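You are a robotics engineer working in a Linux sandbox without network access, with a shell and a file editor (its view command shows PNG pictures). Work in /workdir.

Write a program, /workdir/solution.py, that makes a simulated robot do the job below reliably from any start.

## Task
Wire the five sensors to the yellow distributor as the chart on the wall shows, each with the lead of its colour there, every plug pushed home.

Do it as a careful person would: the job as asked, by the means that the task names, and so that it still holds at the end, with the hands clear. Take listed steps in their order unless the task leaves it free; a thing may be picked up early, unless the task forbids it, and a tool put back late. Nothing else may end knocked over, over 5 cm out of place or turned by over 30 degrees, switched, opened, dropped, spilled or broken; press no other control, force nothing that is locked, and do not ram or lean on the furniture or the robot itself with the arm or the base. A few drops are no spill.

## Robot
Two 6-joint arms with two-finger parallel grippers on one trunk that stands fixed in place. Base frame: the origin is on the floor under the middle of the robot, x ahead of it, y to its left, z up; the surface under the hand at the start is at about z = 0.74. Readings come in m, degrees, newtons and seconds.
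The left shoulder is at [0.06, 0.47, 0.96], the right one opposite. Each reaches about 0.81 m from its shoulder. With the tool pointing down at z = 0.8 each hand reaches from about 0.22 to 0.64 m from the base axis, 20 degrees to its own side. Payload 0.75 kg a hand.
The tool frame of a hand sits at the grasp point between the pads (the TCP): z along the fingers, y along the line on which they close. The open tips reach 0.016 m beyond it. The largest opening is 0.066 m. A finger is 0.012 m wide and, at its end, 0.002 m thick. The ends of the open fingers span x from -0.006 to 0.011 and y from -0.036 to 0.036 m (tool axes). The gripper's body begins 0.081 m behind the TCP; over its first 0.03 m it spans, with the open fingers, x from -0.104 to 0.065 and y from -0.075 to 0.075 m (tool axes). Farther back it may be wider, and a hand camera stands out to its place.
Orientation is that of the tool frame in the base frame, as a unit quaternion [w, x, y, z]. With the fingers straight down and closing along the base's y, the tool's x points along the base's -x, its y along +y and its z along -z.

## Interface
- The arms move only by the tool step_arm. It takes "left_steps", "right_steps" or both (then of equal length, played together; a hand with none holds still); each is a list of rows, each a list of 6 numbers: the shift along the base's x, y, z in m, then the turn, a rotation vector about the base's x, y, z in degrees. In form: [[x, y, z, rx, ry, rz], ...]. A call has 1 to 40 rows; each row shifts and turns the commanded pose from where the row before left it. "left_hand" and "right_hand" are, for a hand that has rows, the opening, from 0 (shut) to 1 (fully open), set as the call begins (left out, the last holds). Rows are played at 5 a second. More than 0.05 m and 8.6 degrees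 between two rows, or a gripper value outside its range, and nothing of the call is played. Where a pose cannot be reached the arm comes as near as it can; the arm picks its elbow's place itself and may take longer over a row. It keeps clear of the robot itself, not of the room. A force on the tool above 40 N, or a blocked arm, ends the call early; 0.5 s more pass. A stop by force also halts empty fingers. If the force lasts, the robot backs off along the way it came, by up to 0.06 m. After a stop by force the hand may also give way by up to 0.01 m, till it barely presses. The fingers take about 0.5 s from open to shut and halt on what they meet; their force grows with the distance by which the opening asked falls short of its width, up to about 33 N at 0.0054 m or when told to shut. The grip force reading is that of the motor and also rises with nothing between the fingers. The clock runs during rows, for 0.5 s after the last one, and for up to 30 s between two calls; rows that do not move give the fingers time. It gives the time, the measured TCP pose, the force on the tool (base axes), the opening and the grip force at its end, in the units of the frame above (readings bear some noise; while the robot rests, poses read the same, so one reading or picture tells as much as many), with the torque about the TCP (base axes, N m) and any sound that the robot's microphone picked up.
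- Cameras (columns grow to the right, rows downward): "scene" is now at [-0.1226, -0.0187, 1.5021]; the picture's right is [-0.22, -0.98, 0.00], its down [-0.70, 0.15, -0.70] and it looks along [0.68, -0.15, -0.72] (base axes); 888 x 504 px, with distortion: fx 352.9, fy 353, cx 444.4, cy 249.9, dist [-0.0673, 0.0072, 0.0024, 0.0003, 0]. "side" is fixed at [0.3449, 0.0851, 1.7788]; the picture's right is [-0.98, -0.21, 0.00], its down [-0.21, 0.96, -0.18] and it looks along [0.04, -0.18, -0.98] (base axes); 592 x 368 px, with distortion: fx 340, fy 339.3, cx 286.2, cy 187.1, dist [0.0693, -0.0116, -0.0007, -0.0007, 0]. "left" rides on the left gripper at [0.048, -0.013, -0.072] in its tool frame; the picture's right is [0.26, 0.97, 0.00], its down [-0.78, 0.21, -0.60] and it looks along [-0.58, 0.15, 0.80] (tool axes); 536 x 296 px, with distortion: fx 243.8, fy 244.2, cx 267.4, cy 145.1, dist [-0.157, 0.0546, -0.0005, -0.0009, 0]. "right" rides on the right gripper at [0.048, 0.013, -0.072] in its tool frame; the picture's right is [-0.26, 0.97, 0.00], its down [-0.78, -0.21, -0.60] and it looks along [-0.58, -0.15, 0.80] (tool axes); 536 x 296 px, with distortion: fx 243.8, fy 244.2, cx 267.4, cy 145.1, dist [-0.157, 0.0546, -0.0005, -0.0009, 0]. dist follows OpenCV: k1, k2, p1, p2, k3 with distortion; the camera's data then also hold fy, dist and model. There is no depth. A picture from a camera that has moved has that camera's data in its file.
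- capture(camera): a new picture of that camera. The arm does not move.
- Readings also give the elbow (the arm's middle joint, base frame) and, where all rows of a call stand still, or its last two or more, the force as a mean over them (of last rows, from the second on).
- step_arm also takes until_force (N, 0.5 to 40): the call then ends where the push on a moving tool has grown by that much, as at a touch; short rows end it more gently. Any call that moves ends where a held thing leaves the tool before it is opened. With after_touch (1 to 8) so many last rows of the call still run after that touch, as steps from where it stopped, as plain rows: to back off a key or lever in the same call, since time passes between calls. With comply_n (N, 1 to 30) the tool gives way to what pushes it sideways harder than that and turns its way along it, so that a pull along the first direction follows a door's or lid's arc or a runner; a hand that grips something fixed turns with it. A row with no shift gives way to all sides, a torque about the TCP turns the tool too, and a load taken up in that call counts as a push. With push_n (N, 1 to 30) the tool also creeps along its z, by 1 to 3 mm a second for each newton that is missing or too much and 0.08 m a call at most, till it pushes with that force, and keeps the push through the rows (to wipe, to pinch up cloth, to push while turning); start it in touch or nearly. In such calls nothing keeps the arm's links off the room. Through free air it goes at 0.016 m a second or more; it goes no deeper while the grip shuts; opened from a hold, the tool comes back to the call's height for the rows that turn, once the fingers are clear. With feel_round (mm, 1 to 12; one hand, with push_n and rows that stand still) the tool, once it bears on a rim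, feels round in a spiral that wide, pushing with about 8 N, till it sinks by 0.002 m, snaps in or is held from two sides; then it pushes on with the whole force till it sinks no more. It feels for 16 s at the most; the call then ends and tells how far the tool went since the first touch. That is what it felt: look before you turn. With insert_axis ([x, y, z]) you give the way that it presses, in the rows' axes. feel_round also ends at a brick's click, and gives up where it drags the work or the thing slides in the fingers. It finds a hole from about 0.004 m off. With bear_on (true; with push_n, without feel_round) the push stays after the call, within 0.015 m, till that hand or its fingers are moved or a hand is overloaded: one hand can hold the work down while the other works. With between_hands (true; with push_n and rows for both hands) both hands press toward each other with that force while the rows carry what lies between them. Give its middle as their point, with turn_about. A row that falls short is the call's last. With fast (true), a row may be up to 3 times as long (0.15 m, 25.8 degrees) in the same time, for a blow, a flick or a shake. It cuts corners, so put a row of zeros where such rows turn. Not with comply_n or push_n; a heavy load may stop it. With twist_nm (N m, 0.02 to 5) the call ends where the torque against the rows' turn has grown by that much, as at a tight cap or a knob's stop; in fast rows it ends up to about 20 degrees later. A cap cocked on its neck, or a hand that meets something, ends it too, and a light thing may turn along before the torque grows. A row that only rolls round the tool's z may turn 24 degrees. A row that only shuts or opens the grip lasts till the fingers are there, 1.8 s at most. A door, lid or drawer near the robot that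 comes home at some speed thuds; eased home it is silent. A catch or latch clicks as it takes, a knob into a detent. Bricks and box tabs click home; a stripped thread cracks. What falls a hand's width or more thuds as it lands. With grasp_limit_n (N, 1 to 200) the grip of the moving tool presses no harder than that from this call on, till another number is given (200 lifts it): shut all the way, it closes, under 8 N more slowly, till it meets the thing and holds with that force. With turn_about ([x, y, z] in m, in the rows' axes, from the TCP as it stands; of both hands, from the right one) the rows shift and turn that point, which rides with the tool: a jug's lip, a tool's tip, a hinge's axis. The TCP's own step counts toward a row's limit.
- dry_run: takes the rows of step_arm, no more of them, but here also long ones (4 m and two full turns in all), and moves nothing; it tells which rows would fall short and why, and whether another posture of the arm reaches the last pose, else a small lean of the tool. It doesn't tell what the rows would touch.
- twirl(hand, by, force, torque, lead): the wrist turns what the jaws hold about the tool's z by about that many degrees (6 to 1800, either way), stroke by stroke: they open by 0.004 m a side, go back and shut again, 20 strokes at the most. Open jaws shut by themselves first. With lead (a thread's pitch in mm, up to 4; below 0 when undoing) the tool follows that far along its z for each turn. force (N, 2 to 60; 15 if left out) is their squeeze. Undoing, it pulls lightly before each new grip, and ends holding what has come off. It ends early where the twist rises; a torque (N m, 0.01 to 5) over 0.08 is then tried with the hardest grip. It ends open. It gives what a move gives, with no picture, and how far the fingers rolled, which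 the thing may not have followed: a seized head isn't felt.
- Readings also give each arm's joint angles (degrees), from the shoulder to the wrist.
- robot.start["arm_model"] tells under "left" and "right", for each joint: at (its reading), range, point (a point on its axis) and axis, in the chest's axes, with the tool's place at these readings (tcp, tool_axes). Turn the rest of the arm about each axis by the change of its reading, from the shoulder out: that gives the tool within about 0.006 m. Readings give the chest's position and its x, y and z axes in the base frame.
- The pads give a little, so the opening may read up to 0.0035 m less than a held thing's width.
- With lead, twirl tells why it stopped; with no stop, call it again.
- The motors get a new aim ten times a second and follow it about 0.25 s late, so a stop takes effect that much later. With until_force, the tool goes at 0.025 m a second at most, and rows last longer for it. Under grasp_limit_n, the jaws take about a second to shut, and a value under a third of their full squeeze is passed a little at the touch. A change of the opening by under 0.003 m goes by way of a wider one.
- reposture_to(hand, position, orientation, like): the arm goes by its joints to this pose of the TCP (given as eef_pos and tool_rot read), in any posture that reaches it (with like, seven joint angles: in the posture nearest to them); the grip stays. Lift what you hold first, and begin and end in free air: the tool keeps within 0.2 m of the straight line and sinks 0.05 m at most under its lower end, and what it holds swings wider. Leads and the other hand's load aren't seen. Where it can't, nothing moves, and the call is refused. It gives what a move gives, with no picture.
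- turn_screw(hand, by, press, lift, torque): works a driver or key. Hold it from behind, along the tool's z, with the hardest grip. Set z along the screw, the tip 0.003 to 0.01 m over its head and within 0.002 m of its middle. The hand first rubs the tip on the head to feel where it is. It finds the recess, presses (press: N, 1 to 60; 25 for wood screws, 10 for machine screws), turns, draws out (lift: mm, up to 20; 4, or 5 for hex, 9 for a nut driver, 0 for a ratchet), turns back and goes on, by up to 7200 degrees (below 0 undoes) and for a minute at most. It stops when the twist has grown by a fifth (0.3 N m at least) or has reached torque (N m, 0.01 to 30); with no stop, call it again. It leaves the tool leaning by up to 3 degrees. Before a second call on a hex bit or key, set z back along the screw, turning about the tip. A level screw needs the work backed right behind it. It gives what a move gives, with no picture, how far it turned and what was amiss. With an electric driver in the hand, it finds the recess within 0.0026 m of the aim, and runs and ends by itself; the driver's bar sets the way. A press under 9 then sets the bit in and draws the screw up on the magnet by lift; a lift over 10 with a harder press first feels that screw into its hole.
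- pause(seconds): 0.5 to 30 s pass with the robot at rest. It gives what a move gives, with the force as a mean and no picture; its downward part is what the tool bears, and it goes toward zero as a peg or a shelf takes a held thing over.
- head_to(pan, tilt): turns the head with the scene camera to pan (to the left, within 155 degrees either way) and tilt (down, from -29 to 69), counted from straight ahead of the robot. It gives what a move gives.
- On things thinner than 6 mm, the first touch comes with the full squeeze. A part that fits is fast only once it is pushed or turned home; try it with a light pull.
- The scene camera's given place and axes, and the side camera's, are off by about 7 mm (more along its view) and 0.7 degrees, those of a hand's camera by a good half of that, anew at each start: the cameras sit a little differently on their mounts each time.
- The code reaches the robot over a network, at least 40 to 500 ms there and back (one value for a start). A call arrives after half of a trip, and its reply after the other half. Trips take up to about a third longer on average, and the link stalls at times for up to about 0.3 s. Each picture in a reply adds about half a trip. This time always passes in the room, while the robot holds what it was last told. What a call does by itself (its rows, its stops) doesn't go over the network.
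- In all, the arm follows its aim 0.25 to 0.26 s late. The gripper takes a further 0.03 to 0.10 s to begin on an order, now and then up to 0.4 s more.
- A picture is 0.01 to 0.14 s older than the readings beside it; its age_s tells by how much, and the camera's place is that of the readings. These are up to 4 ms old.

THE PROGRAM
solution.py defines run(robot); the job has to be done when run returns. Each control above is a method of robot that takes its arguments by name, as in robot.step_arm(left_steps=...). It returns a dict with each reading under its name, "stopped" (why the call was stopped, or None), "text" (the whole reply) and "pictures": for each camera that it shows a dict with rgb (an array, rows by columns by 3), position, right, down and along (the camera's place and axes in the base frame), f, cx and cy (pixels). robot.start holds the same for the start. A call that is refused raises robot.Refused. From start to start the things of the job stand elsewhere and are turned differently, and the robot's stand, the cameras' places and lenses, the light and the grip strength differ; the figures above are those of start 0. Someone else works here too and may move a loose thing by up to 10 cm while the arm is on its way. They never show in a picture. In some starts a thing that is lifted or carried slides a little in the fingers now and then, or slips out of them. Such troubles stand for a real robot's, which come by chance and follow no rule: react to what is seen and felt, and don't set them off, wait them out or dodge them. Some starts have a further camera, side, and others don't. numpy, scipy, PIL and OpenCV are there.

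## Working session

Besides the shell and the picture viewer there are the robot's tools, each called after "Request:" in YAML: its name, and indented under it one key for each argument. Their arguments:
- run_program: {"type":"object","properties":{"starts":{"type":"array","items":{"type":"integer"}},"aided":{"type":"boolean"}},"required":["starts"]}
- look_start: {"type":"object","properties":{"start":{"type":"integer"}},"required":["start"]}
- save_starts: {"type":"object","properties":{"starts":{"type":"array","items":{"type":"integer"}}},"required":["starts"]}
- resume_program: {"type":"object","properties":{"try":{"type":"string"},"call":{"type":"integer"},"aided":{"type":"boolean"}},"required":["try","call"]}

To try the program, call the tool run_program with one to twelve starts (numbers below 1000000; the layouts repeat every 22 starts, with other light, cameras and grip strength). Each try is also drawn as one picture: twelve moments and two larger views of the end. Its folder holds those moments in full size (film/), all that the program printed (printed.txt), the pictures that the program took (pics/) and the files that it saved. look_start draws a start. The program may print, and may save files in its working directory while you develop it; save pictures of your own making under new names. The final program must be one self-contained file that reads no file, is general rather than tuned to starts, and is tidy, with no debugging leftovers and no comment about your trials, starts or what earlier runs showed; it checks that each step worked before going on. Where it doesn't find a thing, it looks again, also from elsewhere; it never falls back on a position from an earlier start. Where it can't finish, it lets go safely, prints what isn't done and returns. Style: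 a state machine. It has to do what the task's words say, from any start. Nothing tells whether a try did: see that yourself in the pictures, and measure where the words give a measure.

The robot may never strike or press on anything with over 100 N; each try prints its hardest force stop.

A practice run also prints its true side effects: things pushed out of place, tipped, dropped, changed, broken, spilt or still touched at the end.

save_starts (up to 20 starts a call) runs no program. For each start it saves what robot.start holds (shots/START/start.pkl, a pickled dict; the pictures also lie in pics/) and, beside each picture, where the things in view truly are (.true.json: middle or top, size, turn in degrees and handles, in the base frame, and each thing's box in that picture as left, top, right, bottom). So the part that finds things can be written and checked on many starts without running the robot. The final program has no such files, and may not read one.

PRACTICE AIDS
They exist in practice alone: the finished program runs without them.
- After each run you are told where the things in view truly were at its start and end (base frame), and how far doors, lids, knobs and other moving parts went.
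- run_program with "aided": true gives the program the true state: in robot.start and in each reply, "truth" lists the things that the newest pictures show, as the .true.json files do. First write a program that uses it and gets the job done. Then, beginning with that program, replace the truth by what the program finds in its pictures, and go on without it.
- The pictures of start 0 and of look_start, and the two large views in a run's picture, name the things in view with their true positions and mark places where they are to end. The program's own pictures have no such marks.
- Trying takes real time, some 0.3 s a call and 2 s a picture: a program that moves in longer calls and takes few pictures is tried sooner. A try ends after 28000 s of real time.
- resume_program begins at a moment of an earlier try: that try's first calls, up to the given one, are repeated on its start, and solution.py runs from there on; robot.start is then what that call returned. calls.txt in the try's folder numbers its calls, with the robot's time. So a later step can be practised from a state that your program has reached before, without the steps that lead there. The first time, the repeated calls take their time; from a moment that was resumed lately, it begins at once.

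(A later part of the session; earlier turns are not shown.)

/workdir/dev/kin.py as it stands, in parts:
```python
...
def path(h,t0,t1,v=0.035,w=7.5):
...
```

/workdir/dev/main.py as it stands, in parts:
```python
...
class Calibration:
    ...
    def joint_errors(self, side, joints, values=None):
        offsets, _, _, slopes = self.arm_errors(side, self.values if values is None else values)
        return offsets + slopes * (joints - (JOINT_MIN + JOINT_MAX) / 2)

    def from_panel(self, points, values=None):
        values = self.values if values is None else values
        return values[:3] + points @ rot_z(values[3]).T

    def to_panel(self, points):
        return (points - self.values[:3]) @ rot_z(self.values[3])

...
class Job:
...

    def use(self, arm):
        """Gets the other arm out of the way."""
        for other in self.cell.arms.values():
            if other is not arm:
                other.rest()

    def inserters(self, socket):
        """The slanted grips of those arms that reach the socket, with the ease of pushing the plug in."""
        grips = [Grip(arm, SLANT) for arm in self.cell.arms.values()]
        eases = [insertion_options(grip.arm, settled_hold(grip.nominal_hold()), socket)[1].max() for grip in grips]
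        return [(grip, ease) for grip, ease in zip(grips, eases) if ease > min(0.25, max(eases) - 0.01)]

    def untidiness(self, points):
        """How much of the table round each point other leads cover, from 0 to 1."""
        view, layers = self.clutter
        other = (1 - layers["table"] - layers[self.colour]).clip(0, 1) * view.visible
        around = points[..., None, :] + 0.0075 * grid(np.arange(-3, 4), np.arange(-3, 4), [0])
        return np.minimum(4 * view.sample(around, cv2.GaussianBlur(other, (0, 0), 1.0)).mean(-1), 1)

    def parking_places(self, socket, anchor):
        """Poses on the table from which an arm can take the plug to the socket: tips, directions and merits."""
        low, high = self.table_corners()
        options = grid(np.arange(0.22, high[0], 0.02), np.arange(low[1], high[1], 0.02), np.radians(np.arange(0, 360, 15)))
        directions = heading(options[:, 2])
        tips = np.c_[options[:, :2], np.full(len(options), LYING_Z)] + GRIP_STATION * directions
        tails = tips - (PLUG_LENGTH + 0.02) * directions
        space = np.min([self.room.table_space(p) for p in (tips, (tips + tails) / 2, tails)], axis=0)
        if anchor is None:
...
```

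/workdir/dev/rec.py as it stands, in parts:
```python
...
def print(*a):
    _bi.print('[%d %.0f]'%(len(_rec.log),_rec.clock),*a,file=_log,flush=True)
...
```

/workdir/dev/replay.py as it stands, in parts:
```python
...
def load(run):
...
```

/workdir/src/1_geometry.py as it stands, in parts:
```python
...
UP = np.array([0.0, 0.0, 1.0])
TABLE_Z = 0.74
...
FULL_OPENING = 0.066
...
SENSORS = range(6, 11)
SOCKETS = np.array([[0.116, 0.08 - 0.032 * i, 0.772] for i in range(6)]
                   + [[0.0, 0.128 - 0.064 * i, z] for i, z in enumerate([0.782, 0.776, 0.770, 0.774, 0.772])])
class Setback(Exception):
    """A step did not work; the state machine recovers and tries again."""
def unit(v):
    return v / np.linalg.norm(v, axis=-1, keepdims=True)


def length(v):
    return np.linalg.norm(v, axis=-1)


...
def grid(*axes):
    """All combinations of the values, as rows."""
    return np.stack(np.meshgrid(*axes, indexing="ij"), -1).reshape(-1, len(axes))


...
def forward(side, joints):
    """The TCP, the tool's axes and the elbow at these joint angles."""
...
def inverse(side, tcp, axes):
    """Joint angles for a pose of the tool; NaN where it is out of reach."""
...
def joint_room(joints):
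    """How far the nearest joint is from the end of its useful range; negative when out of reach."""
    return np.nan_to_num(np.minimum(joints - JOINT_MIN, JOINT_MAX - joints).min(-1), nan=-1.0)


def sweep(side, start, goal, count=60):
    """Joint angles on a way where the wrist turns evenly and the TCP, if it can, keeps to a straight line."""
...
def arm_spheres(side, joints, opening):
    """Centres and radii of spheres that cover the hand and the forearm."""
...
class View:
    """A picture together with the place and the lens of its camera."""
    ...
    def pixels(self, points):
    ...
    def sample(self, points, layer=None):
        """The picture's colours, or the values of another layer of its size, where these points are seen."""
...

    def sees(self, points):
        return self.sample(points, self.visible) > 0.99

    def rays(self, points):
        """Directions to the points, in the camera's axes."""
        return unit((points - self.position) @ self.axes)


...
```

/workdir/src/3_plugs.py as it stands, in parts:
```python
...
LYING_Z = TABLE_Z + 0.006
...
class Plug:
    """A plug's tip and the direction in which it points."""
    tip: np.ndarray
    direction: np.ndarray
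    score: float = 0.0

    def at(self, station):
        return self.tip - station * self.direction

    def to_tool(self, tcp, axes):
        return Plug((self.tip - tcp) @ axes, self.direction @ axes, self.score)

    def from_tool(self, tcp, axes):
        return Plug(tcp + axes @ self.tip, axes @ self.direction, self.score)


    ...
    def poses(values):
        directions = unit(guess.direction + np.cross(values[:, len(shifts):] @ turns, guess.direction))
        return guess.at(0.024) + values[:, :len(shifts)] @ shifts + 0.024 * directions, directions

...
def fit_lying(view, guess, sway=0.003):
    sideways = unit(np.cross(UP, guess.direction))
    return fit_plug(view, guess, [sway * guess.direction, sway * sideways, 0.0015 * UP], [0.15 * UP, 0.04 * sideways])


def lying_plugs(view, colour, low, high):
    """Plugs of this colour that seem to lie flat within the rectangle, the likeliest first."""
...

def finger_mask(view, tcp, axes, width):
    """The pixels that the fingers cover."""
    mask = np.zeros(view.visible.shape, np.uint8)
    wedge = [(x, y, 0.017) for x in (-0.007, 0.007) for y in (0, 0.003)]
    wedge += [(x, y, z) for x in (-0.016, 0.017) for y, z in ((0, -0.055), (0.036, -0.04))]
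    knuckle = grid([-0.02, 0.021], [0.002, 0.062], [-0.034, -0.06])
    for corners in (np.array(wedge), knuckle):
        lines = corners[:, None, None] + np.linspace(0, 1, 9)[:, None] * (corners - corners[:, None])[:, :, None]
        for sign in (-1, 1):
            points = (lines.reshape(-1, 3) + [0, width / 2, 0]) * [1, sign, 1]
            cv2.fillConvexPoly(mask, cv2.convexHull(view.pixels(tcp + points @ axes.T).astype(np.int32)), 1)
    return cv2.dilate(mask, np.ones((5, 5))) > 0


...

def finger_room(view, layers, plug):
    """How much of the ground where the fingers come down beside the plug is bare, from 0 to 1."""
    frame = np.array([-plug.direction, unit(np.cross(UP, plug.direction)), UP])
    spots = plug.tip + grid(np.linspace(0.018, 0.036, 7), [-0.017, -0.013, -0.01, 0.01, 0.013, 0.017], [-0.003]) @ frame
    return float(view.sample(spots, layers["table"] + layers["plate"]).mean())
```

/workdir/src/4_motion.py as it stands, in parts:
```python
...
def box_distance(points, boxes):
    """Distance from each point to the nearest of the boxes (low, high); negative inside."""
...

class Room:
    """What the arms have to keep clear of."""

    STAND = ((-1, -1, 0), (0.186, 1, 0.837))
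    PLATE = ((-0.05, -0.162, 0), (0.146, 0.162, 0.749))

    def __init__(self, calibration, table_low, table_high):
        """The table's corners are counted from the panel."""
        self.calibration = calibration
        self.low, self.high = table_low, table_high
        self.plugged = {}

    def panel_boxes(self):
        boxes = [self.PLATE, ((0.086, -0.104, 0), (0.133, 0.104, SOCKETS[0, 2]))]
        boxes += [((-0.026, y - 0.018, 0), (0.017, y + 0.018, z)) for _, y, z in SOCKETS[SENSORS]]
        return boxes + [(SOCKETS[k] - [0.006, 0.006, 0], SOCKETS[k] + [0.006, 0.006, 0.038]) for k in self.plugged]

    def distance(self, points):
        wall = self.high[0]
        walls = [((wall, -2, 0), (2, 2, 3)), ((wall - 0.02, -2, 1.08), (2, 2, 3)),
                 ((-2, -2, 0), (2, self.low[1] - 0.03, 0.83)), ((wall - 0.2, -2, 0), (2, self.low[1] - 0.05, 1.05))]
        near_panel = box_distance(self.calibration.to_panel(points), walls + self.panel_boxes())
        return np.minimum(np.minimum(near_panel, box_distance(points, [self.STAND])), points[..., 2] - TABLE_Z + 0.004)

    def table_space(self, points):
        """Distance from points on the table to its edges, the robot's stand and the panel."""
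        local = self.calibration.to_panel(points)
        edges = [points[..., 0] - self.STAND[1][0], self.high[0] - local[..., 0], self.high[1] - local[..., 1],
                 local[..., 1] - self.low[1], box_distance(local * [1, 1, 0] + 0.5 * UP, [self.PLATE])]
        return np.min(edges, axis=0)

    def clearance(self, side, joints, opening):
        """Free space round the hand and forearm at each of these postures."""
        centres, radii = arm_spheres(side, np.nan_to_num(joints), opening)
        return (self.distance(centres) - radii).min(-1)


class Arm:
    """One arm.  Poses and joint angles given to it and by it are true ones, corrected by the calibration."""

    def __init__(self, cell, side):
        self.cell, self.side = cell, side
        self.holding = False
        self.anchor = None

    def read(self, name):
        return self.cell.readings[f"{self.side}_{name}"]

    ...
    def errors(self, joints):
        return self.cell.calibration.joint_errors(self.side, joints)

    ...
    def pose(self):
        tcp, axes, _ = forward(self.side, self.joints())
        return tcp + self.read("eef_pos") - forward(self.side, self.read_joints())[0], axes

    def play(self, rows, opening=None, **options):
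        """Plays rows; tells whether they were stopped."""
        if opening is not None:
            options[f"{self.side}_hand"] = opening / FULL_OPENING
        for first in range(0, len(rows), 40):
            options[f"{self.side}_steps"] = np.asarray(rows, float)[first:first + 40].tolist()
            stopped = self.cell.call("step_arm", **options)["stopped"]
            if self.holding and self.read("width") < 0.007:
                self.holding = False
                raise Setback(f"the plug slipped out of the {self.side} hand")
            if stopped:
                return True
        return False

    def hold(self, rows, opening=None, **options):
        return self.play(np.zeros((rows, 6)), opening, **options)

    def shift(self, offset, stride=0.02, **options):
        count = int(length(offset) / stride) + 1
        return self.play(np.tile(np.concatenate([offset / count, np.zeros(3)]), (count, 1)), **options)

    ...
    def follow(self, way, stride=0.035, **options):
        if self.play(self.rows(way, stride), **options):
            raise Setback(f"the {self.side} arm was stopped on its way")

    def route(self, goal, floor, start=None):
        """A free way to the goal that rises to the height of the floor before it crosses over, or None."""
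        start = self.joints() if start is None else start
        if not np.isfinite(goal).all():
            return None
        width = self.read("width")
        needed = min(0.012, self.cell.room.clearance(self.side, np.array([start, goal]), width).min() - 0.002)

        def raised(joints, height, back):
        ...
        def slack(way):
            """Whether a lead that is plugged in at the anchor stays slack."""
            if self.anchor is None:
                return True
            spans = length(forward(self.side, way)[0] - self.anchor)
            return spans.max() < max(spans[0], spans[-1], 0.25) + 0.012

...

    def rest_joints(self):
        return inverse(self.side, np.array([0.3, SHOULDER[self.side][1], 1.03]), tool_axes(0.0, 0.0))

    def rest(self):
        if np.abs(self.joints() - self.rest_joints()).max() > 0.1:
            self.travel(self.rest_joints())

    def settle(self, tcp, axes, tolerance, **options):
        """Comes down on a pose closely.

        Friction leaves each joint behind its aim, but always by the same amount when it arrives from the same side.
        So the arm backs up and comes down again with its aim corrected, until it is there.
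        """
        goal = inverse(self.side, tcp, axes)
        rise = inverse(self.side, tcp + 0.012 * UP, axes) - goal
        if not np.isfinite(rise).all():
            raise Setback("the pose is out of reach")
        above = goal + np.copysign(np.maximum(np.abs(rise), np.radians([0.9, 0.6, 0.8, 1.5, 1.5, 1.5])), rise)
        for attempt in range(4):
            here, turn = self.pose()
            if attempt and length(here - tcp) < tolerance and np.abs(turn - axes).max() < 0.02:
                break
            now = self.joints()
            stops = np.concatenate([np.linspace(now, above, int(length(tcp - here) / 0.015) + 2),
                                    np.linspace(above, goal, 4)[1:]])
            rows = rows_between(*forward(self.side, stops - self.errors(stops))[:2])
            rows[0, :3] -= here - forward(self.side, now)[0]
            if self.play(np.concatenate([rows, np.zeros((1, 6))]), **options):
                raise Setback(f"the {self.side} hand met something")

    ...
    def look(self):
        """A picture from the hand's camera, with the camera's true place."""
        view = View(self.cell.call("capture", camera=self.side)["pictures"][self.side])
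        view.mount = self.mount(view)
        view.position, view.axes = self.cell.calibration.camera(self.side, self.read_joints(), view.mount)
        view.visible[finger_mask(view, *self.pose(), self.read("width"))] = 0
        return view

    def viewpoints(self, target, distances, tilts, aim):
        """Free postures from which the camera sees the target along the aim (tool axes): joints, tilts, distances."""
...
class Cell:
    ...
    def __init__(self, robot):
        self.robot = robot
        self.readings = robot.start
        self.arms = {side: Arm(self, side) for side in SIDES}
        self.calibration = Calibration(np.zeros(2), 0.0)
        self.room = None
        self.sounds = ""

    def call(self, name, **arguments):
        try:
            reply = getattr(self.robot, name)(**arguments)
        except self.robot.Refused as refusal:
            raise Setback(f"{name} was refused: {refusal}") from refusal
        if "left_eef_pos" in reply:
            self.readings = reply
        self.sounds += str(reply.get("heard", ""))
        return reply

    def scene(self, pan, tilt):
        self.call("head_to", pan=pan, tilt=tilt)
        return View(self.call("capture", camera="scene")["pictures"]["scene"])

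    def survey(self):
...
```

View /workdir/tmp/a.png

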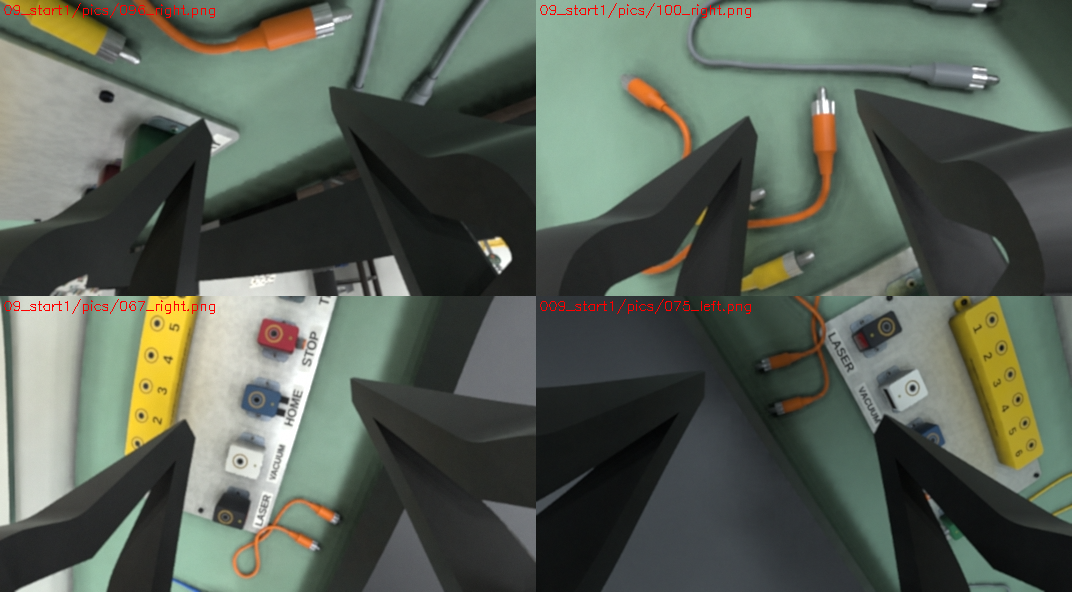

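```bash
cd /workdir && cp -r src tmp/src_v1 && python - <<'EOF'
import re
def sub(path, old, new):
    s=open(path).read(); assert s.count(old)==1,(path,old,s.count(old)); open(path,'w').write(s.replace(old,new))

# ---- geometry
sub('src/1_geometry.py','''    def sees(self, points):
        return self.sample(points, self.visible) > 0.99
''','''    def sees(self, points):
        return self.sample(points, self.visible) > 0.99

    def hide(self, corners):
        """Leaves the convex body with these corners out of what counts as visible."""
        cv2.fillConvexPoly(self.visible, cv2.convexHull(self.pixels(corners).astype(np.int32)), 0)
''')

# ---- plugs
sub('src/3_plugs.py','''    """A plug's tip and the direction in which it points."""''','''    """A plug's tip and the direction in which it points, or arrays of many such poses."""''')
sub('src/3_plugs.py','''    def at(self, station):
''','''    def __getitem__(self, index):
        return Plug(self.tip[index], self.direction[index], self.score[index])

    def at(self, station):
''')
sub('src/3_plugs.py','''[sway * guess.direction, sway * sideways, 0.0015 * UP], [0.15 * UP, 0.04 * sideways])''','''[sway * guess.direction, sway * sideways, 0.002 * UP], [0.15 * UP, 0.07 * sideways])''')
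s=open('src/3_plugs.py').read()
a=s.index('def finger_mask'); b=s.index('def finger_room')
s=s[:a]+'''def hide_fingers(view, tcp, axes, width):
    wedge = [(x, y, 0.018) for x in (-0.008, 0.008) for y in (-0.001, 0.004)]
    wedge += [(x, y, z) for x in (-0.017, 0.018) for y, z in ((-0.001, -0.055), (0.037, -0.04))]
    knuckle = grid([-0.02, 0.021], [0.002, 0.062], [-0.034, -0.06])
    for corners in (np.array(wedge), knuckle):
        lines = corners[:, None, None] + np.linspace(0, 1, 9)[:, None] * (corners - corners[:, None])[:, :, None]
        for sign in (-1, 1):
            view.hide(tcp + (lines.reshape(-1, 3) + [0, width / 2, 0]) * [1, sign, 1] @ axes.T)


'''+s[b:]
open('src/3_plugs.py','w').write(s)

# ---- motion
s=open('src/4_motion.py').read()
a=s.index('class Room:'); b=s.index('class Arm:')
s=s[:a]+'''class Room:
    """What lies round the arms and what they have to keep clear of."""

    STAND = ((-1, -1, 0), (0.186, 1, 0.837))
    PLATE = ((-0.05, -0.162, TABLE_Z - 0.1), (0.146, 0.162, 0.749))

    def __init__(self, calibration, table_low, table_high):
        """The table's corners are counted from the panel."""
        self.calibration = calibration
        self.low, self.high = table_low, table_high
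        self.plugged = {}

    def socket(self, socket):
        return self.calibration.from_panel(SOCKETS[socket])

    def table_corners(self):
        panel = self.calibration.values[:2]
        return np.array([0.16, panel[1] + self.low[1] - 0.05]), panel + self.high + [0, 0.02]

    def fittings(self):
        """Boxes round the distributor, the sensors and the standing plugs, counted from the panel."""
        boxes = [((0.086, -0.104, TABLE_Z), (0.133, 0.104, SOCKETS[0, 2]))]
        boxes += [((-0.026, y - 0.018, TABLE_Z), (0.017, y + 0.018, z)) for _, y, z in SOCKETS[SENSORS]]
        return boxes + [(SOCKETS[k] - [0.006, 0.006, 0.02], SOCKETS[k] + [0.006, 0.006, 0.038]) for k in self.plugged]

    def distance(self, points):
        wall = self.high[0]
        walls = [((wall, -2, 0), (2, 2, 3)), ((wall - 0.02, -2, 1.08), (2, 2, 3)),
                 ((-2, -2, 0), (2, self.low[1] - 0.03, 0.83)), ((wall - 0.2, -2, 0), (2, self.low[1] - 0.05, 1.05))]
        near_panel = box_distance(self.calibration.to_panel(points), walls + self.fittings() + [self.PLATE])
        return np.minimum(np.minimum(near_panel, box_distance(points, [self.STAND])), points[..., 2] - TABLE_Z + 0.004)

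    def off_plate(self, points):
        """Level distance from the panel's plate; negative over it."""
        return box_distance(self.calibration.to_panel(points) * [1, 1, 0] + (TABLE_Z - 0.05) * UP, [self.PLATE])

    def table_space(self, points):
        """Distance from points on the table to its edges, the robot's stand and the panel."""
        local = self.calibration.to_panel(points)
        return np.min([points[..., 0] - self.STAND[1][0], self.high[0] - local[..., 0], self.high[1] - local[..., 1],
                       local[..., 1] - self.low[1], self.off_plate(points)], axis=0)

    def clearance(self, side, joints, opening):
        """Free space round the hand and forearm at each of these postures."""
        joints = np.nan_to_num(joints)
        centres, radii = arm_spheres(side, joints, opening)
        # The robot shuns its own stand by its readings, whatever their errors.
        as_read = arm_spheres(side, joints - self.calibration.joint_errors(side, joints), opening)[0]
        return (np.minimum(self.distance(centres), box_distance(as_read, [self.STAND])) - radii).min(-1)

    def plugs_in(self, view, colour, low, high):
        """The plugs of this colour that the picture shows lying within the rectangle, the likeliest first."""
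        for box in self.fittings() + [((-0.05, -0.162, TABLE_Z), self.PLATE[1])] * (colour == "grey"):
            view.hide(self.calibration.from_panel(grid(*np.transpose(box))))
        table_low, table_high = self.table_corners()
        plugs = lying_plugs(view, colour, np.maximum(low[:2], table_low), np.minimum(high[:2], table_high))
        return [self.resting(view, plug) for plug in plugs]

    def resting(self, view, plug):
        """Lifts the ends of a plug, taken to lie on the table, along the lines of sight where the plate is there."""
        ends = np.array([plug.at(0.012), plug.at(0.034)])
        lifted = ends + (view.position - ends) * (self.PLATE[1][2] - TABLE_Z) / (view.position[2] - LYING_Z)
        front, rear = np.where(self.off_plate(lifted)[:, None] < 0, lifted, ends)
        return Plug(front + 0.012 * unit(front - rear), unit(front - rear), plug.score)


'''+s[b:]
a=s.index('    def play(self'); b=s.index('    def hold(self')
s=s[:a]+'''    def play(self, rows, opening=None, **options):
        """Plays rows; tells whether they were stopped."""
        if opening is not None:
            options[f"{self.side}_hand"] = opening / FULL_OPENING
        parts = np.maximum(length(rows[:, :3]) / 0.048, length(rows[:, 3:]) / 8.4).astype(int) + 1
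        rows = np.repeat(rows / parts[:, None], parts, axis=0)
        for first in range(0, len(rows), 40):
            options[f"{self.side}_steps"] = rows[first:first + 40].tolist()
            stopped = self.cell.call("step_arm", **options)["stopped"]
            if self.holding and self.read("width") < 0.007:
                self.holding = False
                raise Setback(f"the plug slipped out of the {self.side} hand")
            if stopped:
                return True
        return False

'''+s[b:]
a=s.index('    def route(self'); b=s.index('    def rest_joints')
s=s[:a]+'''    def touch_down(self, reach):
        """Goes down till the hand, or what it holds, bears on something twice at the same height."""
        for _ in range(4):
            height = self.pose()[0][2]
            if self.shift(-reach * UP, stride=0.004, until_force=5) and height - self.pose()[0][2] < 0.002:
                return
            reach = 0.012
        raise Setback(f"the {self.side} hand found nothing to rest on")

    def raised(self, joints, height, back=0.0):
        """The posture with the TCP as far toward this height, and back toward the robot, as the arm gets it."""
        tcp, axes, _ = forward(self.side, joints)
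        trials = inverse(self.side, tcp + np.linspace(1, 0, 6)[:, None] * [-back, 0, max(height - tcp[2], 0)], axes)
        usable = (joint_room(trials) > -0.15) & (np.abs(trials - joints).max(-1) < 1.5)
        return trials[usable.argmax()] if usable.any() else joints

    def detours(self, start, goal, floor):
        """Postures to go through so that the hand rises to the floor's height before it crosses, plain ones first."""
        for height, back in grid([floor, floor + 0.05, floor - 0.04], [0.0, 0.05]):
            first, last = self.raised(start, height, back), self.raised(goal, height, back)
            yield first, last
            yield first, self.raised(sweep(self.side, first, last, 3)[1], height + 0.03, 0.05), last
        random = np.random.default_rng(0)
        for scatter in np.linspace(0.1, 0.6, 120):
            first, last = (self.raised(joints, floor - random.uniform(0, 0.1), random.uniform(-0.03, 0.08))
                           for joints in (start, goal))
            middle = first + random.uniform(0.2, 0.8) * (last - first) + scatter * random.standard_normal(6)
            if joint_room(middle) > 0 and forward(self.side, middle)[0][2] > floor - 0.06:
                yield first, middle, last

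    def route(self, goal, floor):
        """A free way to the goal, on which a lead that is plugged in at the anchor stays slack."""
        if not np.isfinite(goal).all():
            raise Setback(f"the pose is out of the {self.side} arm's reach")
        start, width, room = self.joints(), self.read("width"), self.cell.room
        at_ends = room.clearance(self.side, np.array([start, goal]), width)
        for stops in self.detours(start, goal, floor):
            stops = (start, *stops, goal)
            way = np.concatenate([sweep(self.side, a, b, 30) for a, b in zip(stops, stops[1:])])
            tcp = forward(self.side, way)[0]
            spans = np.zeros(2) if self.anchor is None else length(tcp - self.anchor)
            needed = np.min([ends - 0.003 + 0.1 * length(tcp - tcp[k]) for k, ends in zip((0, -1), at_ends)], axis=0)
            if (spans.max() < max(spans[0], spans[-1], 0.24) + 0.012
                    and (room.clearance(self.side, way, width) > np.minimum(needed, 0.012)).all()):
                return way
        raise Setback(f"there is no free way for the {self.side} arm")

    def travel(self, goal, floor=0.92, stride=0.035, **options):
        """Goes to a posture by a free way; after a stop it tries once more, slowly."""
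        if self.play(self.rows(self.route(goal, floor), stride), **options):
            self.follow(self.route(goal, floor), stride / 2, **options)

'''+s[b:]
s=s.replace('''        view.visible[finger_mask(view, *self.pose(), self.read("width"))] = 0
''','''        hide_fingers(view, *self.pose(), self.read("width"))
''')
s=s.replace('''        rise = inverse(self.side, tcp + 0.012 * UP, axes) - goal
        if not np.isfinite(rise).all():
            raise Setback("the pose is out of reach")''','''        rise = inverse(self.side, tcp + 0.012 * UP, axes) - goal
        if not np.isfinite(rise).all() or np.abs(goal - self.joints()).max() > 1.2:
            raise Setback(f"the pose is out of the {self.side} arm's reach")''')
s=s.replace('''        self.sounds = ""
''','''        self.sounds = []
''').replace('''        self.sounds += str(reply.get("heard", ""))
''','''        self.sounds += [sound for sound in ("snap", "pop") if sound in str(reply.get("heard"))]
''')
s=s.replace('''    def scene(self, pan, tilt):
        self.call("head_to", pan=pan, tilt=tilt)
        return View(self.call("capture", camera="scene")["pictures"]["scene"])
''','''    def use(self, arm):
        """Gets the other arm out of the way."""
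        for other in self.arms.values():
            if other is not arm:
                other.rest()

    def scene(self, pan, tilt):
        """A picture from the head, moved by the error with which the head first saw the panel."""
        self.call("head_to", pan=pan, tilt=tilt)
        view = View(self.call("capture", camera="scene")["pictures"]["scene"])
        view.position[:2] += (self.calibration.values - self.calibration.guess)[:2]
        return view

    def look_at(self, spot, tilt=-0.4):
        """A picture of the spot from the hand that gets there most easily with about this tilt, or None."""
        options = []
        for arm in self.arms.values():
            joints, tilts, distances = arm.viewpoints(spot, [0.22, 0.27], range(-40, 41, 16), (-0.44, -0.13, 0.89))
            costs = 2 * np.abs(tilts - tilt) + 0.4 * length(joints - arm.joints()) - 2 * distances
            options += zip(costs, [arm] * len(costs), joints)
        if not options:
            return None
        _, arm, joints = min(options, key=lambda option: option[0])
        self.use(arm)
        arm.travel(joints, opening=FULL_OPENING)
        return arm.look()
''')
open('src/4_motion.py','w').write(s)
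EOF
grep -n "heard" runs/009_start1/log.txt | sed -E 's/.*(heard: [^|]*).*/\1/' | sort | uniq -c; python - <<'EOF'
import pickle
log,extra=pickle.load(open('/workdir/runs/008_start0/log.pkl','rb')) if __import__('os').path.exists('/workdir/runs/008_start0/log.pkl') else (None,None)
import glob
for f in glob.glob('/workdir/runs/00[78]*/log.pkl'):
    log,extra=pickle.load(open(f,'rb'))
    print(f,[r['heard'] for n,k,r in log if r.get('heard')], list(extra))
EOF
```

```text
      2 heard: snap 
/workdir/runs/007_start1/log.pkl [] []
/workdir/runs/008_start0/log.pkl ['snap', 'pop', 'snap', 'pop', 'snap', 'pop', 'snap', 'pop', 'snap', 'pop', 'snap', 'pop', 'snap', 'pop'] ['a']
/workdir/runs/008_start18/log.pkl ['snap', 'pop', 'snap', 'pop', 'snap', 'pop'] ['a']
/workdir/runs/007_start0/log.pkl [] ['a']
```

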